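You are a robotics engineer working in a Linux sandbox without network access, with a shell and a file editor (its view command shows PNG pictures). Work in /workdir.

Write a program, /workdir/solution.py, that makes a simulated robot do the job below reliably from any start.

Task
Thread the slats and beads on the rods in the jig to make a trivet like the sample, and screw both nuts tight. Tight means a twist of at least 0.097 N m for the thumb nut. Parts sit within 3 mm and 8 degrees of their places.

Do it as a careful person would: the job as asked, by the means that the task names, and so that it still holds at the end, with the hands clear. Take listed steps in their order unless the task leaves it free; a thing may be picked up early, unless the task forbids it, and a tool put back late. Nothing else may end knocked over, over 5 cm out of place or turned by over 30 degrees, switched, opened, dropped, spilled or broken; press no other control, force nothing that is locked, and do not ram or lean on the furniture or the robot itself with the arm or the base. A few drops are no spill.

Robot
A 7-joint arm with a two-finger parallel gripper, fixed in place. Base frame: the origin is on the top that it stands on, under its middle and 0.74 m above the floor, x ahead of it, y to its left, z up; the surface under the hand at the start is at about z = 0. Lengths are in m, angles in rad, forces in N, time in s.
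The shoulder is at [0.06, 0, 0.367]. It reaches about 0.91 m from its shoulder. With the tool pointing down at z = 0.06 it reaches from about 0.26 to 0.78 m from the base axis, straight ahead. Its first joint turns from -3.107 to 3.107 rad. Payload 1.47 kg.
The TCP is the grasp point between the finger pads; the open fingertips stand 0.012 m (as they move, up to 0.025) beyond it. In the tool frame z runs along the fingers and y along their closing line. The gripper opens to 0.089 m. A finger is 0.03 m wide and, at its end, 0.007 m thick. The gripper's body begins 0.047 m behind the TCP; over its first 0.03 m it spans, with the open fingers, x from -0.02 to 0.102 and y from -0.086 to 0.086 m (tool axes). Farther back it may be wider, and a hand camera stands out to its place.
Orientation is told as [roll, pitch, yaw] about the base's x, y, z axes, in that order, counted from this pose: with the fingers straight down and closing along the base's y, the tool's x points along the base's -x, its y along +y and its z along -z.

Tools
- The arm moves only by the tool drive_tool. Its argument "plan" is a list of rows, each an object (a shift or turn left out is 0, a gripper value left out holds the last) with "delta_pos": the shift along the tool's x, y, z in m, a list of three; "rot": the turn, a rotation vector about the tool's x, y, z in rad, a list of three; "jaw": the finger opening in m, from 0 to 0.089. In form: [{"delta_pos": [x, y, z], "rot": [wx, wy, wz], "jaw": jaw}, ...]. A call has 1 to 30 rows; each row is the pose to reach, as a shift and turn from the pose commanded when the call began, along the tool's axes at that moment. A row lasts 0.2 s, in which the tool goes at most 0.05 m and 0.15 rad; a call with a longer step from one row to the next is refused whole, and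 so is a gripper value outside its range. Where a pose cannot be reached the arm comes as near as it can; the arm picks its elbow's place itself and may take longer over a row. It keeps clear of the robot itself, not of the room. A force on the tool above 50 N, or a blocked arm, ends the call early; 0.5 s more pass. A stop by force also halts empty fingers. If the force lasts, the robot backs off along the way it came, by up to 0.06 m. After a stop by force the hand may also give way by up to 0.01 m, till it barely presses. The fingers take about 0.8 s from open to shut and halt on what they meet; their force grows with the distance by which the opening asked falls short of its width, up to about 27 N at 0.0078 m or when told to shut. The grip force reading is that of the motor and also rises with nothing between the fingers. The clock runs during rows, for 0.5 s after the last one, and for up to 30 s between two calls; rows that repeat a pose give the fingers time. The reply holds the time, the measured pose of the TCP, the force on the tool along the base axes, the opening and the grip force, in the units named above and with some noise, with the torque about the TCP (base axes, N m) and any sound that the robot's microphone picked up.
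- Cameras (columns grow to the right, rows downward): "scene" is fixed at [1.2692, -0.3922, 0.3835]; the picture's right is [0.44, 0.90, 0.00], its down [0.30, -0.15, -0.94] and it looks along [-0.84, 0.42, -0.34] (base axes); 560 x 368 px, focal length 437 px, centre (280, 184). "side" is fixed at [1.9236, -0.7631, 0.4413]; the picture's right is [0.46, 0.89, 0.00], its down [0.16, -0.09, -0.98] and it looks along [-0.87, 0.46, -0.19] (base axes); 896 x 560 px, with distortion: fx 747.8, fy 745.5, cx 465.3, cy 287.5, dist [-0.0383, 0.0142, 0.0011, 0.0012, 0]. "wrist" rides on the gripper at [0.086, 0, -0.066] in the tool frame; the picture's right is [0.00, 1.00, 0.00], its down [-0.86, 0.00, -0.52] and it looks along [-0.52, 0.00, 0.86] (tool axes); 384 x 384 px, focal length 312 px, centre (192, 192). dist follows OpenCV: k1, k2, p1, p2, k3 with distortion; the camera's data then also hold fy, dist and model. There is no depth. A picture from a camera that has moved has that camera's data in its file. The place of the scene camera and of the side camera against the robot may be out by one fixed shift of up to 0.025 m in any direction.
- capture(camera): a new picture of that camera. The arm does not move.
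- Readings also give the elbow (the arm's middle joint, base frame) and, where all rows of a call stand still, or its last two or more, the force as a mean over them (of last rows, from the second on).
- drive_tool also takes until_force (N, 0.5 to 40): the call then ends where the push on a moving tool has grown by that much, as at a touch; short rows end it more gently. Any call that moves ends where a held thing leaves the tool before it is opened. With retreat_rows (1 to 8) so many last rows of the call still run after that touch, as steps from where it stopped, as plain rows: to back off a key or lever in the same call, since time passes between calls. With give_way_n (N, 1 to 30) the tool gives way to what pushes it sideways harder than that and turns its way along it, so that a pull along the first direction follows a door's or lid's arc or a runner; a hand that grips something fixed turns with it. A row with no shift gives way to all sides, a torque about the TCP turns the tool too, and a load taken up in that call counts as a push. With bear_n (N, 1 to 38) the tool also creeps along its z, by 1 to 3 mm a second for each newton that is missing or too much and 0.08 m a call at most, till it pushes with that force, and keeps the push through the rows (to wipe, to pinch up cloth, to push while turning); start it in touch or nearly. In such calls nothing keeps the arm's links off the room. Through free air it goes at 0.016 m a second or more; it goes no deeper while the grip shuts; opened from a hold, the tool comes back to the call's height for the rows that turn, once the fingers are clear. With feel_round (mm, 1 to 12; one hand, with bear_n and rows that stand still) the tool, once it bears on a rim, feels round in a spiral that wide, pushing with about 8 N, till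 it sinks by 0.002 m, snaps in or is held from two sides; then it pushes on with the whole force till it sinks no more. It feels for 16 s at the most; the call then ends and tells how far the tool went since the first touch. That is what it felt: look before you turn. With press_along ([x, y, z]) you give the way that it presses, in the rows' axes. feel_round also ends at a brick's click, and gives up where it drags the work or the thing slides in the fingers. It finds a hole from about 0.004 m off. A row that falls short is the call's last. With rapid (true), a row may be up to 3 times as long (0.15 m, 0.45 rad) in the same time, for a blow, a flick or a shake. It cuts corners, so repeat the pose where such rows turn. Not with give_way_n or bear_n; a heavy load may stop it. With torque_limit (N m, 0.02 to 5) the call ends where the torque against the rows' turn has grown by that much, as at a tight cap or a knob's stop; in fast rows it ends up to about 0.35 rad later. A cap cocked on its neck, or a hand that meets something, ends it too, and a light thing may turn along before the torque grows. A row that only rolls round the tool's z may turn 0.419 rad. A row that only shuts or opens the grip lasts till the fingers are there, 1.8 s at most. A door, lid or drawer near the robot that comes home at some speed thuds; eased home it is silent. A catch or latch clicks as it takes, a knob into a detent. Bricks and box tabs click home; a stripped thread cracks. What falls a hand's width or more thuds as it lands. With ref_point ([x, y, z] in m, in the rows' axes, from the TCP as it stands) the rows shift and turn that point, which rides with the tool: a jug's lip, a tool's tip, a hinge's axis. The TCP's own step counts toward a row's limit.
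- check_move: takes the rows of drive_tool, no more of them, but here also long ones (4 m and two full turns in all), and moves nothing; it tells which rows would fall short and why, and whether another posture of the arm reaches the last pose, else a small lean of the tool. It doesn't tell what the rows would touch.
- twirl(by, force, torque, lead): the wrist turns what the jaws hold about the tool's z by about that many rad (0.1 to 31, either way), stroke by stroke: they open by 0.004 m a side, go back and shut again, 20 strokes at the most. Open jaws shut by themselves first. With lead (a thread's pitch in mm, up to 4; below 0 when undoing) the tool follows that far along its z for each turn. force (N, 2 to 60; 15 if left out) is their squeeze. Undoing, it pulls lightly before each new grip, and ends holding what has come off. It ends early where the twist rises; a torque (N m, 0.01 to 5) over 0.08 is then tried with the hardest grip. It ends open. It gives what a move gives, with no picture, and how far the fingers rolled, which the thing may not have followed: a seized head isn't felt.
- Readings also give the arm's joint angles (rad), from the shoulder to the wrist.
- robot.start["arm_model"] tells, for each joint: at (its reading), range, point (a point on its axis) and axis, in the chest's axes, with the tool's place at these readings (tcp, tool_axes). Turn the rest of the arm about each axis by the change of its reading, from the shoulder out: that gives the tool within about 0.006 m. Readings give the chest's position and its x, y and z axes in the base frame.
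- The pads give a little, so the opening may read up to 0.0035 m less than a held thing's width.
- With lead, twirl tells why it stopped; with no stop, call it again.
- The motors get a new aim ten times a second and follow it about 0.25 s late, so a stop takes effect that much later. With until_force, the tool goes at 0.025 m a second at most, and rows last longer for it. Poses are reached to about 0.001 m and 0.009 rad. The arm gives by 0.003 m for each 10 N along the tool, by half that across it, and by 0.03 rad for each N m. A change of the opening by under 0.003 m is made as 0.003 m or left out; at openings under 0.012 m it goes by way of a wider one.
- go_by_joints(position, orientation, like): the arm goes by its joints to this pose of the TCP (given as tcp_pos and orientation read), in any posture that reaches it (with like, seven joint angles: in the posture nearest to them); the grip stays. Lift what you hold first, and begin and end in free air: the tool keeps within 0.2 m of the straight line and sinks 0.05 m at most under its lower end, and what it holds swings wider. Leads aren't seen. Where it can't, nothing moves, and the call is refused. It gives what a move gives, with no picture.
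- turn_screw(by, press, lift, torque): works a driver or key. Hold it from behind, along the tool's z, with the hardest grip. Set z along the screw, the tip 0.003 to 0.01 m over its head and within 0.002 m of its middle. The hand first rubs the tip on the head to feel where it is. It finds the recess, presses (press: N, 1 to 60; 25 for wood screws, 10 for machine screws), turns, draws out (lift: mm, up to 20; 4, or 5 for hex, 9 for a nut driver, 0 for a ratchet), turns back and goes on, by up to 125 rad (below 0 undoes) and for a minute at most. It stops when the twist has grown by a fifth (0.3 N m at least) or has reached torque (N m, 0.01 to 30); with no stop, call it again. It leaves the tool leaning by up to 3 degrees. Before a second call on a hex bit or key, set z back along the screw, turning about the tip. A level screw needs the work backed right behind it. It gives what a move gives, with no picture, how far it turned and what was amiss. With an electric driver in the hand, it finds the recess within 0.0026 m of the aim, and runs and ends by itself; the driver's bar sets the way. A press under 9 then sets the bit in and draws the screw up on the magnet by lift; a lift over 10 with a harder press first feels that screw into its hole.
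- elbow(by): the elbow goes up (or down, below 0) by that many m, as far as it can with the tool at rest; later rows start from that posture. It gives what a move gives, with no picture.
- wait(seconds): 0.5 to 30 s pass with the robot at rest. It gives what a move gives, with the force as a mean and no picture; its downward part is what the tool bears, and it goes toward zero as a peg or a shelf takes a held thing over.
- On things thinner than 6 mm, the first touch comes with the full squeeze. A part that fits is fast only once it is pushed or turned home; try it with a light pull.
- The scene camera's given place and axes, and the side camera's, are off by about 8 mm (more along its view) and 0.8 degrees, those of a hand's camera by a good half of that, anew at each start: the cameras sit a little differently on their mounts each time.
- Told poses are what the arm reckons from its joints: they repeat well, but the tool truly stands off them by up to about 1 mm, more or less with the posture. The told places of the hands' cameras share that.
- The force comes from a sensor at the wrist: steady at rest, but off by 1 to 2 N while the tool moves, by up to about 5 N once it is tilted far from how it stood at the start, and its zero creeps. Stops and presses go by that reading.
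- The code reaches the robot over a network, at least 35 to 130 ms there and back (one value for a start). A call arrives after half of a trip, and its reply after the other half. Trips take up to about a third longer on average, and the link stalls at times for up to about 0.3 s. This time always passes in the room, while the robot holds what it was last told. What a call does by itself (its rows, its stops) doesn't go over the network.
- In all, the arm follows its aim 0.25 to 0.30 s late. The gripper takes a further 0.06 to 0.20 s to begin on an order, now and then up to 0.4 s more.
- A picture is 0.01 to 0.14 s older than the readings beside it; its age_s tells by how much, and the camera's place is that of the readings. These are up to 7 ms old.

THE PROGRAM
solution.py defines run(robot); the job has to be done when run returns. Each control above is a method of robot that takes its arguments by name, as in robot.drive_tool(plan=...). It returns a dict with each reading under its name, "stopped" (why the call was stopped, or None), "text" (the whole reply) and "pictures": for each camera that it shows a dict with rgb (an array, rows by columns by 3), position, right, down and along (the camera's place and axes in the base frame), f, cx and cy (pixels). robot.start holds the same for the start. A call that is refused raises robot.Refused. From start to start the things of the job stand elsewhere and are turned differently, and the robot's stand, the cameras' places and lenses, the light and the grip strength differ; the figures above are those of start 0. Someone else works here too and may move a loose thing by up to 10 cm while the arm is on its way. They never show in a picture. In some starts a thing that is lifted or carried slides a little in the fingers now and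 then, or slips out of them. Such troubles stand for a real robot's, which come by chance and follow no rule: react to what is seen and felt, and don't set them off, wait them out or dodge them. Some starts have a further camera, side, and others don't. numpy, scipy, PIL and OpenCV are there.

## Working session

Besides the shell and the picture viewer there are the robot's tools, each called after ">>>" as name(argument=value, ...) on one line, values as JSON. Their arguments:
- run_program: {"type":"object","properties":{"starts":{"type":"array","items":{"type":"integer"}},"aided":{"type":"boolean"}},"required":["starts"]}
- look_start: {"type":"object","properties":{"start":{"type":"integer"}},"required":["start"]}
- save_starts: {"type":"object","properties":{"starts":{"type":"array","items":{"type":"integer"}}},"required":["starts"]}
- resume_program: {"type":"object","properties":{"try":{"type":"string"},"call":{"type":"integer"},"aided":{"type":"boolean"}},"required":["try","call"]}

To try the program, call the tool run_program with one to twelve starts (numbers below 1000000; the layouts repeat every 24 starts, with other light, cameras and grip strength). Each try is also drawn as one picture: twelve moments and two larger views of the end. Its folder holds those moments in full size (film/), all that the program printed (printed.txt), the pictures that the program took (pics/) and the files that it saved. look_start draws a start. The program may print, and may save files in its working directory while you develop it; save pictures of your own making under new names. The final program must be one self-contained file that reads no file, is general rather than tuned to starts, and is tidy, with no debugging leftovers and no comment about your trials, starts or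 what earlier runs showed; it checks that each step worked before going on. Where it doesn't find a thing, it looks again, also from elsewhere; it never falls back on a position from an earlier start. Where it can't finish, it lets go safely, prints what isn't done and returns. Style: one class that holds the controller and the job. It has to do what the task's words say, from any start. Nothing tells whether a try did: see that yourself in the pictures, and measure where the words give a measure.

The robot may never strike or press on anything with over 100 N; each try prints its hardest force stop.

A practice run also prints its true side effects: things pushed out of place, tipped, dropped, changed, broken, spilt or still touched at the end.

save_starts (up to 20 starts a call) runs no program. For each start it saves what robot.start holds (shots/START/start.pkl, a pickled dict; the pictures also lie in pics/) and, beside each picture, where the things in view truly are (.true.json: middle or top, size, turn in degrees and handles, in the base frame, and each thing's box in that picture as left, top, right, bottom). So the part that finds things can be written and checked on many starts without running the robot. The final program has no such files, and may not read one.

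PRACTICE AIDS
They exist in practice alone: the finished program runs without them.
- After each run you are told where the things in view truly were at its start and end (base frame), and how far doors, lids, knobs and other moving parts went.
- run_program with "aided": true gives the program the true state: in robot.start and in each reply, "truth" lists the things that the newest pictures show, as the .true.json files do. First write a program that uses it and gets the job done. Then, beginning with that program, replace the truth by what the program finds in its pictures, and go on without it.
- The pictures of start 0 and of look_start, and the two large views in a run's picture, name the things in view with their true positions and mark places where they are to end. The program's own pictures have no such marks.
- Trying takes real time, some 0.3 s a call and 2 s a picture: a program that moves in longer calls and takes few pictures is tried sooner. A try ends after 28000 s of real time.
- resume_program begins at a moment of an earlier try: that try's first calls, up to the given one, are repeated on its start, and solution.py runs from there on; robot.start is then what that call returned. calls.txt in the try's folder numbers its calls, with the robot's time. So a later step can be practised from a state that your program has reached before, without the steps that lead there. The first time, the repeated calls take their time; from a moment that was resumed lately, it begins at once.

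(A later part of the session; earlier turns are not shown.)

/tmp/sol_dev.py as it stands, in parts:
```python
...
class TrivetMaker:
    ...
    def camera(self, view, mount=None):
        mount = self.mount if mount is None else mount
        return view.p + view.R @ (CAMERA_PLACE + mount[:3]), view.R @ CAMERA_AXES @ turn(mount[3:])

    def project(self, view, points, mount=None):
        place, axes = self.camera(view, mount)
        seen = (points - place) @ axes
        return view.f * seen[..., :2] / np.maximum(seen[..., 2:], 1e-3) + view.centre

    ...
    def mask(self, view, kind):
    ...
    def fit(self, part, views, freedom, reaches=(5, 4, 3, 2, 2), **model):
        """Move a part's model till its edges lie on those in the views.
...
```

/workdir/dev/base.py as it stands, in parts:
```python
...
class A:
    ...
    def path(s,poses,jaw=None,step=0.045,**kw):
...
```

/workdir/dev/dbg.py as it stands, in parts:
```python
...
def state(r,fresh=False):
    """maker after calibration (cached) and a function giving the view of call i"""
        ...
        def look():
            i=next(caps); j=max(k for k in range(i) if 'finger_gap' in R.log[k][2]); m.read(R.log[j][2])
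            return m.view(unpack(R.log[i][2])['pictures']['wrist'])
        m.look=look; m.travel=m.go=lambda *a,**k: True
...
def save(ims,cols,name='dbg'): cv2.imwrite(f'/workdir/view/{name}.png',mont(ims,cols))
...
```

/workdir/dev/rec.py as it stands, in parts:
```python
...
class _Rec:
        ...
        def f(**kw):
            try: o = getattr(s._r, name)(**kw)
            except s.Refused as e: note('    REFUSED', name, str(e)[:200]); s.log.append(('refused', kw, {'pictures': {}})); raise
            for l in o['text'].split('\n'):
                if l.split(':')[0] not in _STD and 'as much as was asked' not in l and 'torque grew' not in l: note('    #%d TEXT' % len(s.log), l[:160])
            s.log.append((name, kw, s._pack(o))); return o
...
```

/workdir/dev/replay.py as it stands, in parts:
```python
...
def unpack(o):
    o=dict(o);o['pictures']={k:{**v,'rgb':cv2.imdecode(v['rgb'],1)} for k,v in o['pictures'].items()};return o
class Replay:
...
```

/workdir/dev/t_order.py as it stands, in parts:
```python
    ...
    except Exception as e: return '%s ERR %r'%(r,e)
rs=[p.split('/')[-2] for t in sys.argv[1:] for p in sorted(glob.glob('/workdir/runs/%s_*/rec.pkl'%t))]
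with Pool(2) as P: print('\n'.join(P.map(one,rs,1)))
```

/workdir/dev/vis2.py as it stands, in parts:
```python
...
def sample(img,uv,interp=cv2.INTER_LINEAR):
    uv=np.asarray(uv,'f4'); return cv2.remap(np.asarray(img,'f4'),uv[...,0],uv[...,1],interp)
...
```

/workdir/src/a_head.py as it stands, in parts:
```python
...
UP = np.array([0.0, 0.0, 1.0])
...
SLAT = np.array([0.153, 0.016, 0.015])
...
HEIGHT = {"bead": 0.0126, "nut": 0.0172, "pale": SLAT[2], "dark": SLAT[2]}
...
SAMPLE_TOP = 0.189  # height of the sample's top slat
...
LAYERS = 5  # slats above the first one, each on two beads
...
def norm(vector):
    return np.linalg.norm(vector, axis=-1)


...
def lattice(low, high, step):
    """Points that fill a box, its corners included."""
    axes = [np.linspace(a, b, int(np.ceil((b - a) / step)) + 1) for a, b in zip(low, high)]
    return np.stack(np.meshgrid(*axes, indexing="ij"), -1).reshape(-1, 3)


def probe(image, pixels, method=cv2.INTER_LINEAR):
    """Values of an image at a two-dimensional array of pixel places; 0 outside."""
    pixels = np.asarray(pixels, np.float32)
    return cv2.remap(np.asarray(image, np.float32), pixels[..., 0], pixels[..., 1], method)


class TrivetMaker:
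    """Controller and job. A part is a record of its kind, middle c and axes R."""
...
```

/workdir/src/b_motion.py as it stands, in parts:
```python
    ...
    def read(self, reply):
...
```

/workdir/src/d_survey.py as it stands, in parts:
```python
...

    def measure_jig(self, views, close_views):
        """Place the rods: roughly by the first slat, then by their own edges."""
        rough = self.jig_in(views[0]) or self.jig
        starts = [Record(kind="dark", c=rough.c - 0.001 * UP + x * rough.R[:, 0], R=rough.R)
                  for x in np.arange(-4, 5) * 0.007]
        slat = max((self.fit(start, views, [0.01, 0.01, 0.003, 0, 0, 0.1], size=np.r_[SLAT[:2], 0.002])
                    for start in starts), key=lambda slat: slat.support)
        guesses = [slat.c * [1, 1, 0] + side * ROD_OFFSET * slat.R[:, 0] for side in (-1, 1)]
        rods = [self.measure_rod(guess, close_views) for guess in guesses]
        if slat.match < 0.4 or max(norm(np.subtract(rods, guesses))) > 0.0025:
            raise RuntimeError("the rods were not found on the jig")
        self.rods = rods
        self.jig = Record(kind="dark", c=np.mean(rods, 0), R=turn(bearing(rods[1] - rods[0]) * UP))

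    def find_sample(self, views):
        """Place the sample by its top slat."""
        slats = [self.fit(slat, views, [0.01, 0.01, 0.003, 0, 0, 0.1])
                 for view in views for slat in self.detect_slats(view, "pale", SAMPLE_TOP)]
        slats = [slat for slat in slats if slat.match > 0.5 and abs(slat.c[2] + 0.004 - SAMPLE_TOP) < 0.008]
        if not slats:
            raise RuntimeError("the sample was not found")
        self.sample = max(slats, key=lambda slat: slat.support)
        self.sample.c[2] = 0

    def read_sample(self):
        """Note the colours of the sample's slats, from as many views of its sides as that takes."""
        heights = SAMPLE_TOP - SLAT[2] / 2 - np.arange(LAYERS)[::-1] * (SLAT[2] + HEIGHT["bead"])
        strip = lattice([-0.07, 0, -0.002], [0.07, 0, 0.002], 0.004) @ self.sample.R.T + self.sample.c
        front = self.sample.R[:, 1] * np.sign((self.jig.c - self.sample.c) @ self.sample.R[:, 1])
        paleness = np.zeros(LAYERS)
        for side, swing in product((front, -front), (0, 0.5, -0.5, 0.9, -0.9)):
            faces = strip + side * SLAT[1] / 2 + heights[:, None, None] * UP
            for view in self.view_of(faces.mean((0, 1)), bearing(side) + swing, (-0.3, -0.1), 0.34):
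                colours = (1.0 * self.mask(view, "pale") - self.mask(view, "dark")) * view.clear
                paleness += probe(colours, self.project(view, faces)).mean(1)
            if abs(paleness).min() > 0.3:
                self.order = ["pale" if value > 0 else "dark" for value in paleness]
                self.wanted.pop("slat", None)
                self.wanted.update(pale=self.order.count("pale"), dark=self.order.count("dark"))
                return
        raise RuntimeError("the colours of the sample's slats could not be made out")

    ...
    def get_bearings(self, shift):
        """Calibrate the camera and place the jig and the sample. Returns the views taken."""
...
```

>>> run_program(starts=[240,241,242,243,244,245,246,247,248,249,250,251])

```text
start 240: the program ran to its end; ended at 67 s after 53 calls; force stops 0; side effects: none; picture: runs/034_start240/film.png
truly, at the start (base frame, m): black bead middle [0.456, 0.018, 0.006], turned 8.0 degrees; pale slat middle [0.704, -0.054, 0.008], turned 92.0 degrees; black bead middle [0.41, 0.212, 0.006], turned -3.0 degrees; black bead middle [0.482, 0.194, 0.006], turned -43.0 degrees; dark slat middle [0.794, -0.06, 0.014], turned 118.0 degrees; black bead middle [0.604, 0.22, 0.006], turned -6.0 degrees; black bead middle [0.52, 0.158, 0.006], turned 45.0 degrees; pale slat middle [0.892, -0.053, 0.017], turned -107.0 degrees; black bead middle [0.399, -0.101, 0.006], turned -10.0 degrees; black bead middle [0.578, -0.063, 0.006], turned -160.0 degrees; dark slat middle [0.86, 0.115, 0.015], turned -68.0 degrees; black bead middle [0.656, -0.008, 0.006], turned 95.0 degrees; black bead middle [0.53, -0.012, 0.006], turned 117.0 degrees; pale slat middle [0.744, 0.219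, 0.008], turned 18.0 degrees; thumb nut middle [0.64, 0.239, 0.009], turned -168.0 degrees; thumb nut middle [0.637, -0.043, 0.009], turned 109.0 degrees
truly, at the end (base frame, m): black bead middle [0.456, 0.018, 0.006], turned 8.0 degrees; pale slat middle [0.704, -0.054, 0.008], turned 92.0 degrees; black bead middle [0.41, 0.212, 0.006], turned -3.0 degrees; black bead middle [0.482, 0.194, 0.006], turned -43.0 degrees; dark slat middle [0.794, -0.06, 0.014], turned 118.0 degrees; black bead middle [0.604, 0.22, 0.006], turned -6.0 degrees; black bead middle [0.52, 0.158, 0.006], turned 45.0 degrees; pale slat middle [0.892, -0.053, 0.017], turned -107.0 degrees; black bead middle [0.399, -0.101, 0.006], turned -10.0 degrees; black bead middle [0.578, -0.063, 0.006], turned -160.0 degrees; dark slat middle [0.86, 0.115, 0.015], turned -68.0 degrees; black bead middle [0.656, -0.008, 0.006], turned 95.0 degrees; black bead middle [0.53, -0.012, 0.006], turned 117.0 degrees; pale slat middle [0.744, 0.219, 0.008], turned 18.0 degrees; thumb nut middle [0.64, 0.239, 0.009], turned -168.0 degrees; thumb nut middle [0.637, -0.043, 0.009], turned 109.0 degrees
0.0:[ 0.98 -0.87  1.   -0.96  0.83] #53 pdpdp barred 0
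{'bead': 10, 'nut': 2, 'pale': 3, 'dark': 2}

start 241: the program ran to its end; ended at 81 s after 60 calls; force stops 0; side effects: none; picture: runs/034_start241/film.png
truly, at the start (base frame, m): black bead middle [0.389, -0.2, 0.006], turned -42.0 degrees; black bead middle [0.304, -0.259, 0.006], turned 152.0 degrees; pale slat middle [0.761, -0.263, 0.008], turned 4.0 degrees; black bead middle [0.441, -0.188, 0.006], turned -135.0 degrees; black bead middle [0.393, 0.066, 0.006], turned 100.0 degrees; dark slat middle [0.773, 0.105, 0.008], turned -18.0 degrees; black bead middle [0.337, 0.072, 0.006], turned 82.0 degrees; black bead middle [0.39, -0.006, 0.006], turned -20.0 degrees; pale slat middle [0.62, -0.166, 0.008], turned 101.0 degrees; black bead middle [0.349, -0.114, 0.006], turned -112.0 degrees; black bead middle [0.502, 0.097, 0.006], turned 152.0 degrees; dark slat middle [0.827, 0.013, 0.015], turned -10.0 degrees; black bead middle [0.182, -0.284, 0.006], turned -90.0 degrees; black bead middle [0.301, -0.022, 0.018], turned 20.0 degrees; pale slat middle [0.603, 0.064, 0.008], turned 91.0 degrees; thumb nut middle [0.492, -0.027, 0.009], turned 68.0 degrees
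truly, at the end (base frame, m): black bead middle [0.389, -0.2, 0.006], turned -42.0 degrees; black bead middle [0.304, -0.259, 0.006], turned 152.0 degrees; pale slat middle [0.761, -0.263, 0.008], turned 4.0 degrees; black bead middle [0.441, -0.188, 0.006], turned -135.0 degrees; black bead middle [0.393, 0.066, 0.006], turned 100.0 degrees; dark slat middle [0.773, 0.105, 0.008], turned -18.0 degrees; black bead middle [0.337, 0.072, 0.006], turned 82.0 degrees; black bead middle [0.39, -0.006, 0.006], turned -20.0 degrees; pale slat middle [0.62, -0.166, 0.008], turned 101.0 degrees; black bead middle [0.349, -0.114, 0.006], turned -112.0 degrees; black bead middle [0.502, 0.097, 0.006], turned 152.0 degrees; dark slat middle [0.827, 0.013, 0.015], turned -10.0 degrees; black bead middle [0.182, -0.284, 0.006], turned -90.0 degrees; black bead middle [0.301, -0.022, 0.018], turned 20.0 degrees; pale slat middle [0.603, 0.064, 0.008], turned 91.0 degrees; thumb nut middle [0.492, -0.027, 0.009], turned 68.0 degrees
0.0:[ 0.99 -0.75  1.   -0.95  0.92] #60 pdpdp barred 0
{'bead': 10, 'nut': 2, 'pale': 3, 'dark': 2}

start 242: the program ran to its end; ended at 75 s after 57 calls; force stops 0; side effects: none; picture: runs/034_start242/film.png
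truly, at the start (base frame, m): black bead middle [0.359, -0.273, 0.006], turned 168.0 degrees; black bead middle [0.213, -0.074, 0.006], turned -117.0 degrees; pale slat middle [0.653, -0.258, 0.008], turned -160.0 degrees; black bead middle [0.557, 0.013, 0.006], turned -4.0 degrees; black bead middle [0.221, -0.138, 0.006], turned -31.0 degrees; dark slat middle [0.713, 0.095, 0.008], turned -23.0 degrees; black bead middle [0.745, -0.1, 0.006], turned 0.0 degrees; black bead middle [0.504, -0.278, 0.006], turned -34.0 degrees; pale slat middle [0.855, -0.044, 0.016], turned 19.0 degrees; black bead middle [0.459, -0.183, 0.006], turned 86.0 degrees; black bead middle [0.426, 0.03, 0.006], turned 150.0 degrees; dark slat middle [0.855, 0.104, 0.008], turned -87.0 degrees; black bead middle [0.501, -0.172, 0.006], turned 84.0 degrees; black bead middle [0.39, -0.121, 0.018], turned 102.0 degrees; pale slat middle [0.662, 0.001, 0.008], turned 162.0 degrees; thumb nut middle [0.415, 0.067, 0.009], turned 122.0 degrees
truly, at the end (base frame, m): black bead middle [0.359, -0.273, 0.006], turned 168.0 degrees; black bead middle [0.213, -0.074, 0.006], turned -117.0 degrees; pale slat middle [0.653, -0.258, 0.008], turned -160.0 degrees; black bead middle [0.557, 0.013, 0.006], turned -4.0 degrees; black bead middle [0.221, -0.138, 0.006], turned -31.0 degrees; dark slat middle [0.713, 0.095, 0.008], turned -23.0 degrees; black bead middle [0.745, -0.1, 0.006], turned 0.0 degrees; black bead middle [0.504, -0.278, 0.006], turned -34.0 degrees; pale slat middle [0.855, -0.044, 0.016], turned 19.0 degrees; black bead middle [0.459, -0.183, 0.006], turned 86.0 degrees; black bead middle [0.426, 0.03, 0.006], turned 150.0 degrees; dark slat middle [0.855, 0.104, 0.008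], turned -87.0 degrees; black bead middle [0.501, -0.172, 0.006], turned 84.0 degrees; black bead middle [0.39, -0.121, 0.018], turned 102.0 degrees; pale slat middle [0.662, 0.001, 0.008], turned 162.0 degrees; thumb nut middle [0.415, 0.067, 0.009], turned 122.0 degrees
0.0:[ 0.8  -0.79  0.92 -0.66  0.82] #57 pdpdp barred 0
{'bead': 10, 'nut': 2, 'pale': 3, 'dark': 2}

start 243: the program ran to its end; ended at 81 s after 59 calls; force stops 0; side effects: none; picture: runs/034_start243/film.png
truly, at the start (base frame, m): black bead middle [0.36, 0.145, 0.006], turned -17.0 degrees; black bead middle [0.422, 0.046, 0.006], turned 70.0 degrees; pale slat middle [0.782, -0.217, 0.008], turned 7.0 degrees; black bead middle [0.428, -0.211, 0.006], turned 147.0 degrees; black bead middle [0.08, -0.195, 0.006], turned 11.0 degrees; dark slat middle [0.738, 0.038, 0.018], turned 152.0 degrees; black bead middle [0.464, 0.137, 0.006], turned 178.0 degrees; black bead middle [0.559, -0.148, 0.006], turned 51.0 degrees; pale slat middle [0.717, -0.155, 0.018], turned 173.0 degrees; black bead middle [0.287, -0.2, 0.006], turned -26.0 degrees; black bead middle [0.605, -0.104, 0.006], turned 121.0 degrees; dark slat middle [0.719, 0.209, 0.008], turned -27.0 degrees; black bead middle [0.264, 0.087, 0.006], turned 6.0 degrees; black bead middle [0.44, -0.134, 0.006], turned 40.0 degrees; pale slat middle [0.56, 0.23, 0.008], turned 64.0 degrees; thumb nut middle [0.565, 0.027, 0.009], turned 48.0 degrees
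truly, at the end (base frame, m): black bead middle [0.36, 0.145, 0.006], turned -17.0 degrees; black bead middle [0.422, 0.046, 0.006], turned 70.0 degrees; pale slat middle [0.782, -0.217, 0.008], turned 7.0 degrees; black bead middle [0.428, -0.211, 0.006], turned 147.0 degrees; black bead middle [0.08, -0.195, 0.006], turned 11.0 degrees; dark slat middle [0.738, 0.038, 0.018], turned 152.0 degrees; black bead middle [0.464, 0.137, 0.006], turned 178.0 degrees; black bead middle [0.559, -0.148, 0.006], turned 51.0 degrees; pale slat middle [0.717, -0.155, 0.018], turned 173.0 degrees; black bead middle [0.287, -0.2, 0.006], turned -26.0 degrees; black bead middle [0.605, -0.104, 0.006], turned 121.0 degrees; dark slat middle [0.719, 0.209, 0.008], turned -27.0 degrees; black bead middle [0.264, 0.087, 0.006], turned 6.0 degrees; black bead middle [0.44, -0.134, 0.006], turned 40.0 degrees; pale slat middle [0.56, 0.23, 0.008], turned 64.0 degrees; thumb nut middle [0.565, 0.027, 0.009], turned 48.0 degrees
0.0:[ 1.   -0.97  1.   -0.98  1.  ] #59 pdpdp barred 0
{'bead': 10, 'nut': 2, 'pale': 3, 'dark': 2}

start 244: the program ran to its end; ended at 76 s after 57 calls; force stops 0; side effects: none; picture: runs/034_start244/film.png
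truly, at the start (base frame, m): black bead middle [0.333, -0.237, 0.006], turned 61.0 degrees; black bead middle [0.539, -0.139, 0.006], turned 107.0 degrees; pale slat middle [0.668, -0.166, 0.013], turned -9.0 degrees; black bead middle [0.496, -0.186, 0.006], turned 9.0 degrees; black bead middle [0.164, -0.06, 0.006], turned 12.0 degrees; dark slat middle [0.584, -0.28, 0.008], turned -177.0 degrees; black bead middle [0.368, 0.042, 0.006], turned 173.0 degrees; black bead middle [0.402, -0.132, 0.006], turned 174.0 degrees; pale slat middle [0.778, -0.047, 0.018], turned 12.0 degrees; black bead middle [0.18, -0.103, 0.006], turned -109.0 degrees; black bead middle [0.436, -0.174, 0.006], turned 92.0 degrees; dark slat middle [0.577, 0.076, 0.008], turned 146.0 degrees; black bead middle [0.14, -0.181, 0.006], turned 77.0 degrees; black bead middle [0.271, 0.062, 0.006], turned 136.0 degrees; pale slat middle [0.729, 0.101, 0.008], turned 74.0 degrees; thumb nut middle [0.26, -0.113, 0.021], turned -176.0 degrees
truly, at the end (base frame, m): black bead middle [0.333, -0.237, 0.006], turned 61.0 degrees; black bead middle [0.539, -0.139, 0.006], turned 107.0 degrees; pale slat middle [0.668, -0.166, 0.013], turned -9.0 degrees; black bead middle [0.496, -0.186, 0.006], turned 9.0 degrees; black bead middle [0.164, -0.06, 0.006], turned 12.0 degrees; dark slat middle [0.584, -0.28, 0.008], turned -177.0 degrees; black bead middle [0.368, 0.042, 0.006], turned 173.0 degrees; black bead middle [0.402, -0.132, 0.006], turned 174.0 degrees; pale slat middle [0.778, -0.047, 0.018], turned 12.0 degrees; black bead middle [0.18, -0.103, 0.006], turned -109.0 degrees; black bead middle [0.436, -0.174, 0.006], turned 92.0 degrees; dark slat middle [0.577, 0.076, 0.008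], turned 146.0 degrees; black bead middle [0.14, -0.181, 0.006], turned 77.0 degrees; black bead middle [0.271, 0.062, 0.006], turned 136.0 degrees; pale slat middle [0.729, 0.101, 0.008], turned 74.0 degrees; thumb nut middle [0.26, -0.113, 0.021], turned -176.0 degrees
0.0:[ 0.88 -0.75  0.96 -0.79  0.8 ] #57 pdpdp barred 0
{'bead': 10, 'nut': 2, 'pale': 3, 'dark': 2}

start 245: the program ran to its end; ended at 90 s after 70 calls; force stops 0; side effects: none; picture: runs/034_start245/film.png
truly, at the start (base frame, m): black bead middle [0.301, 0.055, 0.006], turned -121.0 degrees; black bead middle [0.492, -0.171, 0.006], turned 137.0 degrees; pale slat middle [0.739, -0.085, 0.016], turned -3.0 degrees; black bead middle [0.659, -0.129, 0.006], turned 100.0 degrees; black bead middle [0.462, 0.112, 0.006], turned 34.0 degrees; dark slat middle [0.754, -0.208, 0.008], turned 146.0 degrees; black bead middle [0.182, -0.216, 0.006], turned 126.0 degrees; black bead middle [0.445, -0.202, 0.006], turned 173.0 degrees; pale slat middle [0.597, 0.017, 0.008], turned 12.0 degrees; black bead middle [0.439, -0.136, 0.006], turned 162.0 degrees; black bead middle [0.258, -0.252, 0.006], turned -83.0 degrees; dark slat middle [0.848, 0.143, 0.008], turned -126.0 degrees; black bead middle [0.527, -0.157, 0.006], turned 89.0 degrees; black bead middle [0.339, 0.021, 0.006], turned -171.0 degrees; pale slat middle [0.621, 0.143, 0.008], turned -66.0 degrees; thumb nut middle [0.393, 0.067, 0.009], turned 3.0 degrees
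truly, at the end (base frame, m): black bead middle [0.301, 0.055, 0.006], turned -121.0 degrees; black bead middle [0.492, -0.171, 0.006], turned 137.0 degrees; pale slat middle [0.739, -0.085, 0.016], turned -3.0 degrees; black bead middle [0.659, -0.129, 0.006], turned 100.0 degrees; black bead middle [0.462, 0.112, 0.006], turned 34.0 degrees; dark slat middle [0.754, -0.208, 0.008], turned 146.0 degrees; black bead middle [0.182, -0.216, 0.006], turned 126.0 degrees; black bead middle [0.445, -0.202, 0.006], turned 173.0 degrees; pale slat middle [0.597, 0.017, 0.008], turned 12.0 degrees; black bead middle [0.439, -0.136, 0.006], turned 162.0 degrees; black bead middle [0.258, -0.252, 0.006], turned -83.0 degrees; dark slat middle [0.848, 0.143, 0.008], turned -126.0 degrees; black bead middle [0.527, -0.157, 0.006], turned 89.0 degrees; black bead middle [0.339, 0.021, 0.006], turned -171.0 degrees; pale slat middle [0.621, 0.143, 0.008], turned -66.0 degrees; thumb nut middle [0.393, 0.067, 0.009], turned 3.0 degrees
0.0:[ 0.63 -0.22  0.69 -0.15  0.69] #58 0.5:[ 0.67 -0.    0.71  0.01  0.42] #63 -0.5: 0.9:[ 0.56 -0.28  0.69  0.07  0.7 ] #67 -0.9: -3.1:[ 0.68 -0.45  0.72 -0.45  0.72] #70 pdpdp barred 0
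{'bead': 10, 'nut': 2, 'pale': 3, 'dark': 2}

start 246: the program ran to its end; ended at 82 s after 64 calls; force stops 0; side effects: none; picture: runs/034_start246/film.png
truly, at the start (base frame, m): black bead middle [0.219, -0.505, 0.006], turned 85.0 degrees; black bead middle [0.22, -0.188, 0.006], turned 113.0 degrees; pale slat middle [0.472, -0.316, 0.008], turned -36.0 degrees; black bead middle [0.183, -0.09, 0.006], turned 93.0 degrees; black bead middle [0.325, -0.27, 0.006], turned 170.0 degrees; dark slat middle [0.404, -0.748, 0.008], turned 101.0 degrees; black bead middle [0.264, -0.223, 0.006], turned 104.0 degrees; black bead middle [0.073, -0.406, 0.006], turned 36.0 degrees; pale slat middle [0.282, -0.611, 0.008], turned 51.0 degrees; black bead middle [0.141, -0.418, 0.006], turned -178.0 degrees; black bead middle [0.259, -0.575, 0.006], turned 99.0 degrees; dark slat middle [0.533, -0.62, 0.016], turned -2.0 degrees; black bead middle [0.162, -0.458, 0.006], turned 82.0 degrees; black bead middle [0.135, -0.487, 0.006], turned 132.0 degrees; pale slat middle [0.621, -0.451, 0.008], turned -143.0 degrees; thumb nut middle [0.402, -0.333, 0.009], turned -60.0 degrees
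truly, at the end (base frame, m): black bead middle [0.219, -0.505, 0.006], turned 85.0 degrees; black bead middle [0.22, -0.188, 0.006], turned 113.0 degrees; pale slat middle [0.472, -0.316, 0.008], turned -36.0 degrees; black bead middle [0.183, -0.09, 0.006], turned 93.0 degrees; black bead middle [0.325, -0.27, 0.006], turned 170.0 degrees; dark slat middle [0.404, -0.748, 0.008], turned 101.0 degrees; black bead middle [0.264, -0.223, 0.006], turned 104.0 degrees; black bead middle [0.073, -0.406, 0.006], turned 36.0 degrees; pale slat middle [0.282, -0.611, 0.008], turned 51.0 degrees; black bead middle [0.141, -0.418, 0.006], turned -178.0 degrees; black bead middle [0.259, -0.575, 0.006], turned 99.0 degrees; dark slat middle [0.533, -0.62, 0.016], turned -2.0 degrees; black bead middle [0.162, -0.458, 0.006], turned 82.0 degrees; black bead middle [0.135, -0.487, 0.006], turned 132.0 degrees; pale slat middle [0.621, -0.451, 0.008], turned -143.0 degrees; thumb nut middle [0.402, -0.333, 0.009], turned -60.0 degrees
0.0:[ 0.87 -0.77  0.96 -0.77  0.78] #64 pdpdp barred 0
{'bead': 10, 'nut': 2, 'pale': 3, 'dark': 2}

start 247: the program ran to its end; ended at 72 s after 58 calls; force stops 0; side effects: none; picture: runs/034_start247/film.png
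truly, at the start (base frame, m): black bead middle [0.431, -0.22, 0.006], turned 26.0 degrees; black bead middle [0.463, -0.163, 0.006], turned -30.0 degrees; pale slat middle [0.838, -0.048, 0.016], turned -7.0 degrees; black bead middle [0.476, 0.084, 0.006], turned -155.0 degrees; black bead middle [0.368, -0.138, 0.006], turned 81.0 degrees; dark slat middle [0.587, -0.165, 0.008], turned 13.0 degrees; black bead middle [0.406, -0.103, 0.006], turned 8.0 degrees; black bead middle [0.348, 0.061, 0.006], turned -155.0 degrees; pale slat middle [0.68, -0.232, 0.008], turned 167.0 degrees; black bead middle [0.412, 0.143, 0.006], turned -143.0 degrees; black bead middle [0.414, 0.053, 0.006], turned -119.0 degrees; dark slat middle [0.733, 0.169, 0.008], turned 93.0 degrees; black bead middle [0.289, 0.087, 0.006], turned -31.0 degrees; black bead middle [0.339, -0.203, 0.006], turned -12.0 degrees; pale slat middle [0.584, 0.069, 0.008], turned -35.0 degrees; thumb nut middle [0.206, -0.214, 0.009], turned -37.0 degrees
truly, at the end (base frame, m): black bead middle [0.431, -0.22, 0.006], turned 26.0 degrees; black bead middle [0.463, -0.163, 0.006], turned -30.0 degrees; pale slat middle [0.838, -0.048, 0.016], turned -7.0 degrees; black bead middle [0.476, 0.084, 0.006], turned -155.0 degrees; black bead middle [0.368, -0.138, 0.006], turned 81.0 degrees; dark slat middle [0.587, -0.165, 0.008], turned 13.0 degrees; black bead middle [0.406, -0.103, 0.006], turned 8.0 degrees; black bead middle [0.348, 0.061, 0.006], turned -155.0 degrees; pale slat middle [0.68, -0.232, 0.008], turned 167.0 degrees; black bead middle [0.412, 0.143, 0.006], turned -143.0 degrees; black bead middle [0.414, 0.053, 0.006], turned -119.0 degrees; dark slat middle [0.733, 0.169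, 0.008], turned 93.0 degrees; black bead middle [0.289, 0.087, 0.006], turned -31.0 degrees; black bead middle [0.339, -0.203, 0.006], turned -12.0 degrees; pale slat middle [0.584, 0.069, 0.008], turned -35.0 degrees; thumb nut middle [0.206, -0.214, 0.009], turned -37.0 degrees
0.0:[ 0.77 -0.72  0.77 -0.67  0.73] #58 pdpdp barred 0
{'bead': 10, 'nut': 2, 'pale': 3, 'dark': 2}

start 248: the program ran to its end; ended at 96 s after 69 calls; force stops 0; side effects: none; picture: runs/034_start248/film.png
truly, at the start (base frame, m): black bead middle [0.128, -0.412, 0.006], turned 45.0 degrees; black bead middle [0.479, -0.309, 0.006], turned 23.0 degrees; pale slat middle [0.477, -0.648, 0.018], turned 157.0 degrees; black bead middle [0.367, -0.272, 0.006], turned -130.0 degrees; black bead middle [0.092, -0.278, 0.018], turned 73.0 degrees; dark slat middle [0.331, -0.552, 0.008], turned -104.0 degrees; black bead middle [0.308, -0.442, 0.006], turned 27.0 degrees; black bead middle [0.058, -0.234, 0.018], turned -3.0 degrees; pale slat middle [0.567, -0.279, 0.008], turned 105.0 degrees; black bead middle [0.088, -0.184, 0.018], turned 129.0 degrees; black bead middle [0.288, -0.469, 0.006], turned -114.0 degrees; dark slat middle [0.477, -0.458, 0.008], turned 44.0 degrees; black bead middle [0.243, -0.3, 0.006], turned -103.0 degrees; black bead middle [0.412, -0.229, 0.006], turned -161.0 degrees; pale slat middle [0.645, -0.546, 0.017], turned -157.0 degrees; thumb nut middle [0.51, -0.354, 0.009], turned 80.0 degrees
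truly, at the end (base frame, m): black bead middle [0.128, -0.412, 0.006], turned 45.0 degrees; black bead middle [0.479, -0.309, 0.006], turned 23.0 degrees; pale slat middle [0.477, -0.648, 0.018], turned 157.0 degrees; black bead middle [0.367, -0.272, 0.006], turned -130.0 degrees; black bead middle [0.092, -0.278, 0.018], turned 73.0 degrees; dark slat middle [0.331, -0.552, 0.008], turned -104.0 degrees; black bead middle [0.308, -0.442, 0.006], turned 27.0 degrees; black bead middle [0.058, -0.234, 0.018], turned -3.0 degrees; pale slat middle [0.567, -0.279, 0.008], turned 105.0 degrees; black bead middle [0.088, -0.184, 0.018], turned 129.0 degrees; black bead middle [0.288, -0.469, 0.006], turned -114.0 degrees; dark slat middle [0.477, -0.458, 0.008], turned 44.0 degrees; black bead middle [0.243, -0.3, 0.006], turned -103.0 degrees; black bead middle [0.412, -0.229, 0.006], turned -161.0 degrees; pale slat middle [0.645, -0.546, 0.017], turned -157.0 degrees; thumb nut middle [0.51, -0.354, 0.009], turned 80.0 degrees
0.0:[ 0.94 -0.82  0.96 -0.84  0.78] #61 pdpdp barred 0
{'bead': 10, 'nut': 2, 'pale': 3, 'dark': 2}

start 249: the program ran to its end; ended at 73 s after 55 calls; force stops 0; side effects: none; picture: runs/034_start249/film.png
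truly, at the start (base frame, m): black bead middle [0.416, 0.133, 0.006], turned 139.0 degrees; black bead middle [0.61, 0.095, 0.006], turned -176.0 degrees; pale slat middle [0.835, -0.186, 0.013], turned 17.0 degrees; black bead middle [0.499, -0.132, 0.006], turned -136.0 degrees; black bead middle [0.382, -0.187, 0.006], turned -168.0 degrees; dark slat middle [0.564, -0.085, 0.008], turned 179.0 degrees; black bead middle [0.532, 0.092, 0.006], turned 165.0 degrees; black bead middle [0.255, -0.138, 0.007], turned 89.0 degrees; pale slat middle [0.862, -0.051, 0.018], turned -158.0 degrees; black bead middle [0.239, -0.083, 0.006], turned 108.0 degrees; black bead middle [0.571, -0.142, 0.006], turned 180.0 degrees; dark slat middle [0.821, 0.056, 0.016], turned 21.0 degrees; black bead middle [0.323, 0.11, 0.006], turned 25.0 degrees; black bead middle [0.482, 0.131, 0.006], turned -18.0 degrees; pale slat middle [0.753, 0.209, 0.008], turned -164.0 degrees; thumb nut middle [0.408, -0.097, 0.021], turned -122.0 degrees
truly, at the end (base frame, m): black bead middle [0.416, 0.133, 0.006], turned 139.0 degrees; black bead middle [0.61, 0.095, 0.006], turned -176.0 degrees; pale slat middle [0.835, -0.186, 0.013], turned 17.0 degrees; black bead middle [0.499, -0.132, 0.006], turned -136.0 degrees; black bead middle [0.382, -0.187, 0.006], turned -168.0 degrees; dark slat middle [0.564, -0.085, 0.008], turned 179.0 degrees; black bead middle [0.532, 0.092, 0.006], turned 165.0 degrees; black bead middle [0.255, -0.138, 0.007], turned 89.0 degrees; pale slat middle [0.862, -0.051, 0.018], turned -158.0 degrees; black bead middle [0.239, -0.083, 0.006], turned 108.0 degrees; black bead middle [0.571, -0.142, 0.006], turned 180.0 degrees; dark slat middle [0.821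, 0.056, 0.016], turned 21.0 degrees; black bead middle [0.323, 0.11, 0.006], turned 25.0 degrees; black bead middle [0.482, 0.131, 0.006], turned -18.0 degrees; pale slat middle [0.753, 0.209, 0.008], turned -164.0 degrees; thumb nut middle [0.408, -0.097, 0.021], turned -122.0 degrees
0.0:[ 0.89 -0.7   0.98 -0.56  0.68] #55 pdpdp barred 0
{'bead': 10, 'nut': 2, 'pale': 3, 'dark': 2}

start 250: the program ran to its end; ended at 79 s after 60 calls; force stops 0; side effects: none; picture: runs/034_start250/film.png
truly, at the start (base frame, m): black bead middle [0.386, -0.154, 0.006], turned 178.0 degrees; black bead middle [0.456, -0.156, 0.006], turned 85.0 degrees; pale slat middle [0.746, -0.294, 0.008], turned 172.0 degrees; black bead middle [0.403, 0.064, 0.006], turned -1.0 degrees; black bead middle [0.168, 0.015, 0.006], turned 6.0 degrees; dark slat middle [0.863, -0.158, 0.008], turned -89.0 degrees; black bead middle [0.399, -0.246, 0.006], turned 16.0 degrees; black bead middle [0.496, -0.2, 0.006], turned 64.0 degrees; pale slat middle [0.579, 0.002, 0.008], turned 11.0 degrees; black bead middle [0.357, -0.014, 0.006], turned 136.0 degrees; black bead middle [0.366, -0.204, 0.006], turned 39.0 degrees; dark slat middle [0.761, 0.113, 0.008], turned 120.0 degrees; black bead middle [0.482, 0.1, 0.006], turned 43.0 degrees; black bead middle [0.423, 0.013, 0.006], turned 66.0 degrees; pale slat middle [0.591, -0.202, 0.008], turned -56.0 degrees; thumb nut middle [0.226, -0.288, 0.009], turned -118.0 degrees
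truly, at the end (base frame, m): black bead middle [0.386, -0.154, 0.006], turned 178.0 degrees; black bead middle [0.456, -0.156, 0.006], turned 85.0 degrees; pale slat middle [0.746, -0.294, 0.008], turned 172.0 degrees; black bead middle [0.403, 0.064, 0.006], turned -1.0 degrees; black bead middle [0.168, 0.015, 0.006], turned 6.0 degrees; dark slat middle [0.863, -0.158, 0.008], turned -89.0 degrees; black bead middle [0.399, -0.246, 0.006], turned 16.0 degrees; black bead middle [0.496, -0.2, 0.006], turned 64.0 degrees; pale slat middle [0.579, 0.002, 0.008], turned 11.0 degrees; black bead middle [0.357, -0.014, 0.006], turned 136.0 degrees; black bead middle [0.366, -0.204, 0.006], turned 39.0 degrees; dark slat middle [0.761, 0.113, 0.008], turned 120.0 degrees; black bead middle [0.482, 0.1, 0.006], turned 43.0 degrees; black bead middle [0.423, 0.013, 0.006], turned 66.0 degrees; pale slat middle [0.591, -0.202, 0.008], turned -56.0 degrees; thumb nut middle [0.226, -0.288, 0.009], turned -118.0 degrees
0.0:[ 0.98 -0.96  0.99 -0.98  0.89] #60 pdpdp barred 0
{'bead': 10, 'nut': 2, 'pale': 3, 'dark': 2}

start 251: the program ran to its end; ended at 76 s after 58 calls; force stops 0; side effects: none; picture: runs/034_start251/film.png
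truly, at the start (base frame, m): black bead middle [0.424, 0.028, 0.006], turned 37.0 degrees; black bead middle [0.244, -0.234, 0.006], turned -64.0 degrees; pale slat middle [0.528, -0.175, 0.008], turned -36.0 degrees; black bead middle [0.172, -0.164, 0.006], turned -118.0 degrees; black bead middle [0.41, -0.185, 0.006], turned -104.0 degrees; dark slat middle [0.71, -0.186, 0.014], turned -84.0 degrees; black bead middle [0.417, -0.226, 0.006], turned 166.0 degrees; black bead middle [0.648, 0.021, 0.006], turned -21.0 degrees; pale slat middle [0.863, -0.174, 0.013], turned 117.0 degrees; black bead middle [0.139, -0.244, 0.006], turned 144.0 degrees; black bead middle [0.394, -0.123, 0.006], turned -68.0 degrees; dark slat middle [0.861, -0.066, 0.016], turned 3.0 degrees; black bead middle [0.493, 0.063, 0.006], turned 127.0 degrees; black bead middle [0.331, 0.036, 0.006], turned -129.0 degrees; pale slat middle [0.631, 0.111, 0.008], turned 142.0 degrees; thumb nut middle [0.524, -0.258, 0.009], turned -129.0 degrees
truly, at the end (base frame, m): black bead middle [0.424, 0.028, 0.006], turned 37.0 degrees; black bead middle [0.244, -0.234, 0.006], turned -64.0 degrees; pale slat middle [0.528, -0.175, 0.008], turned -36.0 degrees; black bead middle [0.172, -0.164, 0.006], turned -118.0 degrees; black bead middle [0.41, -0.185, 0.006], turned -104.0 degrees; dark slat middle [0.71, -0.186, 0.014], turned -84.0 degrees; black bead middle [0.417, -0.226, 0.006], turned 166.0 degrees; black bead middle [0.648, 0.021, 0.006], turned -21.0 degrees; pale slat middle [0.863, -0.174, 0.013], turned 117.0 degrees; black bead middle [0.139, -0.244, 0.006], turned 144.0 degrees; black bead middle [0.394, -0.123, 0.006], turned -68.0 degrees; dark slat middle [0.861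, -0.066, 0.016], turned 3.0 degrees; black bead middle [0.493, 0.063, 0.006], turned 127.0 degrees; black bead middle [0.331, 0.036, 0.006], turned -129.0 degrees; pale slat middle [0.631, 0.111, 0.008], turned 142.0 degrees; thumb nut middle [0.524, -0.258, 0.009], turned -129.0 degrees
0.0:[ 0.96 -0.66  0.97 -0.65  0.75] #58 pdpdp barred 0
{'bead': 10, 'nut': 2, 'pale': 3, 'dark': 2}
```

```bash
cd /workdir/dev; cat > t_o2.py <<'EOF'
from dbg import *
ims=[]
for r,ii in (('034_start245',(58,63,67,70)),('034_start249',(55,)),('034_start243',(59,))):
    m,view=state(r)
    for i in ii:
        v=view(i)
        heights = SAMPLE_TOP - SLAT[2] / 2 - np.arange(LAYERS)[::-1] * (SLAT[2] + HEIGHT["bead"])
        side=m.sample.R[:,1]*np.sign((m.camera(v)[0]-m.sample.c)@m.sample.R[:,1])
        faces = lattice([-0.07, 0, -0.002], [0.07, 0, 0.002], 0.004) @ m.sample.R.T + m.sample.c + side * SLAT[1] / 2 + heights[:, None, None] * UP
        px=m.project(v,faces)
        print(r,i,'hue',np.median(probe(v.hue,px),1)-m.wood_hue,'warm',np.median(probe(v.warm,px),1),'light',np.median(probe(v.light,px),1),'clear',probe(v.clear,px).mean(1),'wood',round(float(m.wood_hue),2))
        im=v.rgb[...,::-1].copy()
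        for q in px.reshape(-1,2)[::5]: cv2.circle(im,tuple(q.round().astype(int)),0,(0,255,0),-1)
        ims.append(im)
save(ims,3)
EOF
python3 t_o2.py
```

```text
034_start245 58 hue [ 0.04 -0.13  0.06 -0.18  0.07] warm [0.95 0.85 0.85 0.75 0.91] light [0.43 0.22 0.43 0.21 0.39] clear [1. 1. 1. 1. 1.] wood 0.59
034_start245 63 hue [ 0.04 -0.14  0.06 -0.14  0.01] warm [0.96 0.87 0.89 0.89 0.48] light [0.37 0.18 0.36 0.17 0.42] clear [1. 1. 1. 1. 1.] wood 0.59
034_start245 67 hue [ 0.04 -0.05  0.06 -0.12  0.07] warm [0.93 0.82 0.89 0.88 0.93] light [0.4  0.22 0.41 0.19 0.35] clear [1. 1. 1. 1. 1.] wood 0.59
034_start245 70 hue [ 0.05 -0.14  0.07 -0.15  0.06] warm [0.92 0.85 0.82 0.74 0.83] light [0.41 0.23 0.43 0.23 0.42] clear [1. 1. 1. 1. 1.] wood 0.59
034_start249 55 hue [ 0.05 -0.11  0.07 -0.17  0.05] warm [1.   0.96 0.92 0.82 0.9 ] light [0.58 0.28 0.63 0.27 0.63] clear [1. 1. 1. 1. 1.] wood 0.58
034_start243 59 hue [ 0.07 -0.13  0.09 -0.15  0.08] warm [0.96 0.95 0.92 0.9  0.92] light [0.74 0.32 0.76 0.3  0.68] clear [1. 1. 1. 1. 1.] wood 0.58
```

View /workdir/view/dbg.png

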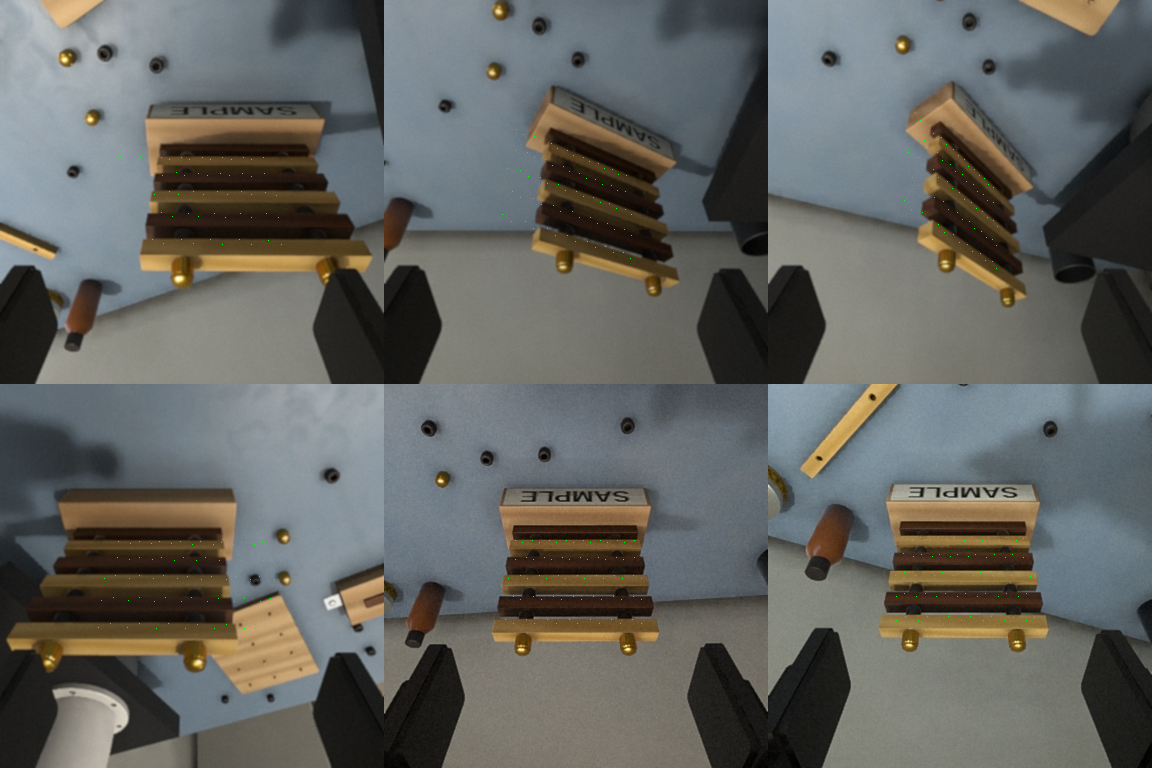

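```bash
cd /workdir/dev; cat > t_s3.py <<'EOF'
from dbg import *
import glob,io,contextlib,collections
from multiprocessing import Pool
def one(r):
    try:
        R=Replay(r); m=TrivetMaker(R)
        caps=iter([i for i,l in enumerate(R.log) if l[0]=='capture'])
        def look():
            i=next(caps); j=max(k for k in range(i) if 'finger_gap' in R.log[k][2]); m.read(R.log[j][2])
            v=m.view(unpack(R.log[i][2])['pictures']['wrist']); v.rgb=unpack(R.log[i][2])['pictures']['wrist']['rgb']; v.i=i; return v
        m.look=look; m.travel=m.go=lambda *a,**k: True
        views=m.get_bearings(0)
        del m.look,m.travel,m.go
        pickle.dump(({k:v for k,v in vars(m).items() if k!='robot'},views),open('/tmp/bear/%s.pkl'%r,'wb'))
        return r,m.sample
    except Exception as e: return r,None
os.makedirs('/tmp/bear',exist_ok=True)
rs=[p.split('/')[-2] for t in sys.argv[1:] for p in sorted(glob.glob('/workdir/runs/%s_*/rec.pkl'%t))]
with Pool(2) as P: res=P.map(one,rs,1)
G=collections.defaultdict(list)
for r,s in res:
    if s: G[int(r.split('start')[1])%24].append((r,s))
    else: print('fail',r)
for k in sorted(G):
    c=np.median([s.c for r,s in G[k]],0)
    print(k,' '.join('%s:%.0f(m%.2f)'%(r.replace('_start','/'),1000*norm(s.c-c),s.match) for r,s in G[k]))
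EOF
df -h /tmp | tail -1; time python3 t_s3.py 019 021 022 023 032 033 034
```

```text
/dev/vda        252G  8.7G   73G  11% /
fail 019_start32
0 019/24:0(m0.84) 022/48:0(m0.88) 023/72:1(m0.86) 034/240:1(m0.85)
1 022/49:1(m0.74) 023/73:0(m0.73) 034/241:0(m0.74)
2 019/26:0(m0.85) 021/26:0(m0.85) 034/242:1(m0.84)
3 021/27:1(m0.77) 034/243:1(m0.72)
4 022/52:1(m0.83) 023/76:0(m0.82) 032/148:1(m0.83) 033/172:0(m0.83) 034/244:0(m0.84)
5 021/29:22(m0.84) 034/245:22(m0.58)
6 019/30:1(m0.87) 022/54:1(m0.80) 034/246:0(m0.84)
7 021/31:7(m0.74) 034/247:7(m0.68)
8 022/56:4(m0.72) 032/152:3(m0.87) 033/176:8(m0.88) 034/248:3(m0.84)
9 022/57:0(m0.86) 023/81:1(m0.80) 032/153:1(m0.87) 033/177:0(m0.84) 034/249:0(m0.77)
10 019/34:2(m0.61) 022/58:0(m0.75) 034/250:2(m0.75)
11 022/59:1(m0.86) 023/83:0(m0.81) 033/155:1(m0.83) 034/251:1(m0.85)
12 021/36:0(m0.81)
13 021/37:0(m0.77)
14 021/38:0(m0.76) 022/38:0(m0.75) 022/62:1(m0.72)
15 021/39:0(m0.82)
16 019/40:0(m0.83) 021/40:0(m0.82) 022/40:0(m0.83) 032/160:1(m0.79) 033/184:0(m0.79)
17 019/17:0(m0.78) 023/65:0(m0.78)
18 019/42:1(m0.83) 023/66:1(m0.83)
19 019/43:0(m0.78) 023/67:0(m0.77)
20 022/68:0(m0.78)
21 019/21:0(m0.82) 023/69:0(m0.83) 032/165:0(m0.81)
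22 019/46:0(m0.79) 021/46:0(m0.79)
23 019/23:1(m0.84) 023/71:0(m0.80) 032/167:0(m0.82) 033/191:2(m0.81)
real	3m1.789s
user	5m33.048s
sys	0m5.013s
```

```bash
cd /workdir; python3 - <<'EOF'
def sub(f,a,b):
    s=open(f).read(); assert s.count(a)==1,(f,a,s.count(a)); open(f,'w').write(s.replace(a,b))
sub('src/d_survey.py','''    def measure_jig(self, views, close_views):''','''    def fit_lengthwise(self, slat, views, shifts, **model):
        """Fit a level slat, starting from several places along its length, and return the best fit."""
        starts = [Record(kind=slat.kind, c=slat.c + shift * slat.R[:, 0], R=slat.R) for shift in shifts]
        return max((self.fit(start, views, [0.01, 0.01, 0.003, 0, 0, 0.1], **model) for start in starts),
                   key=lambda fit: fit.support)

    def measure_jig(self, views, close_views):''')
sub('src/d_survey.py','''        starts = [Record(kind="dark", c=rough.c - 0.001 * UP + x * rough.R[:, 0], R=rough.R)
                  for x in np.arange(-4, 5) * 0.007]
        slat = max((self.fit(start, views, [0.01, 0.01, 0.003, 0, 0, 0.1], size=np.r_[SLAT[:2], 0.002])
                    for start in starts), key=lambda slat: slat.support)
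''','''        slat = self.fit_lengthwise(Record(kind="dark", c=rough.c - 0.001 * UP, R=rough.R), views,
                                   np.arange(-4, 5) * 0.007, size=np.r_[SLAT[:2], 0.002])
''')
sub('src/d_survey.py','''        self.sample = max(slats, key=lambda slat: slat.support)
''','''        self.sample = self.fit_lengthwise(max(slats, key=lambda slat: slat.support), views, np.arange(-12, 13) * 0.005)
''')
sub('src/d_survey.py','''                colours = (1.0 * self.mask(view, "pale") - self.mask(view, "dark")) * view.clear
                paleness += probe(colours, self.project(view, faces)).mean(1)
''','''                votes = np.sign(view.hue - self.wood_hue + 0.035) * (view.warm > 0.5) * view.clear
                paleness += probe(votes, self.project(view, faces)).mean(1)
''')
sub('src/d_survey.py','if abs(paleness).min() > 0.3:','if abs(paleness).min() > 0.4:')
EOF
cd dev; cat > t_s4.py <<'EOF'
from dbg import *
import glob,collections,time
from multiprocessing import Pool
def one(f):
    r=os.path.basename(f)[:-4]
    R=Replay(r); m=TrivetMaker(R); st,views=pickle.load(open(f,'rb')); vars(m).update(st)
    old=m.sample.c.copy(); t=time.process_time(); m.find_sample(views); t=time.process_time()-t
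    extra=''
    if r.startswith('034'):
        for i,l in enumerate(R.log):
            if l[0]=='capture' and i>views[-1].i:
                j=max(k for k in range(i) if 'finger_gap' in R.log[k][2]); m.read(R.log[j][2])
                v=m.view(unpack(l[2])['pictures']['wrist'])
                heights = SAMPLE_TOP - SLAT[2] / 2 - np.arange(LAYERS)[::-1] * (SLAT[2] + HEIGHT["bead"])
                side=m.sample.R[:,1]*np.sign((m.camera(v)[0]-m.sample.c)@m.sample.R[:,1])
                faces = lattice([-0.07, 0, -0.002], [0.07, 0, 0.002], 0.004) @ m.sample.R.T + m.sample.c + side * SLAT[1] / 2 + heights[:, None, None] * UP
                extra+=str(probe(np.sign(v.hue - m.wood_hue + 0.035) * (v.warm > 0.5) * v.clear,m.project(v,faces)).mean(1))
    return r,m.sample,norm(old-m.sample.c),t,extra
with Pool(2) as P: res=P.map(one,sorted(glob.glob('/tmp/bear/*.pkl')),1)
G=collections.defaultdict(list)
for r,s,d,t,e in res:
    G[int(r.split('start')[1])%24].append((r,s,d))
    if e: print(r,e)
print('time',max(x[3] for x in res))
for k in sorted(G):
    c=np.median([s.c for r,s,d in G[k]],0)
    if max(max(norm(s.c-c),d) for r,s,d in G[k])>0.0015: print(k,' '.join('%s:%.0f(m%.2f moved %.0f)'%(r.replace('_start','/'),1000*norm(s.c-c),s.match,d*1000) for r,s,d in G[k]))
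EOF
time python3 t_s4.py
```

```text
034_start240 [ 1.   -0.99  1.   -0.8   0.99]
034_start241 [ 1.   -0.98  1.   -0.98  0.98]
034_start242 [ 1.   -0.88  1.   -0.71  0.95]
034_start243 [ 1. -1.  1. -1.  1.]
034_start244 [ 1.   -0.99  1.   -0.8   1.  ]
034_start245 [ 0.72 -0.4   0.66 -0.44  0.64][ 0.73 -0.48  0.66 -0.27  0.46][ 0.68 -0.14  0.66 -0.13  0.67][ 0.71 -0.58  0.7  -0.44  0.94]
034_start246 [ 1.   -0.9   1.   -0.59  0.95]
034_start247 [ 0.96 -0.91  0.93 -0.79  0.94]
034_start248 [ 0.94 -0.88  0.92 -0.66  0.89][0. 0. 0. 0. 0.][0. 0. 0. 0. 0.]
034_start249 [ 1.   -0.74  1.   -0.6   1.  ]
034_start250 [ 1.   -1.    1.   -0.98  1.  ]
034_start251 [ 1.   -0.82  1.   -0.6   1.  ]
time 5.035009533
5 021/29:16(m0.74 moved 21) 034/245:16(m0.59 moved 8)
7 021/31:10(m0.73 moved 10) 034/247:10(m0.82 moved 23)
8 022/56:0(m0.63 moved 10) 032/152:0(m0.72 moved 11) 033/176:8(m0.71 moved 29) 034/248:10(m0.86 moved 7)
10 019/34:24(m0.70 moved 21) 022/58:1(m0.78 moved 2) 034/250:0(m0.75 moved 0)
21 019/21:0(m0.66 moved 34) 023/69:0(m0.68 moved 34) 032/165:34(m0.81 moved 0)
23 019/23:1(m0.84 moved 0) 023/71:0(m0.80 moved 0) 032/167:0(m0.82 moved 0) 033/191:2(m0.82 moved 0)
real	2m35.238s
user	4m54.575s
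sys	0m6.122s
```

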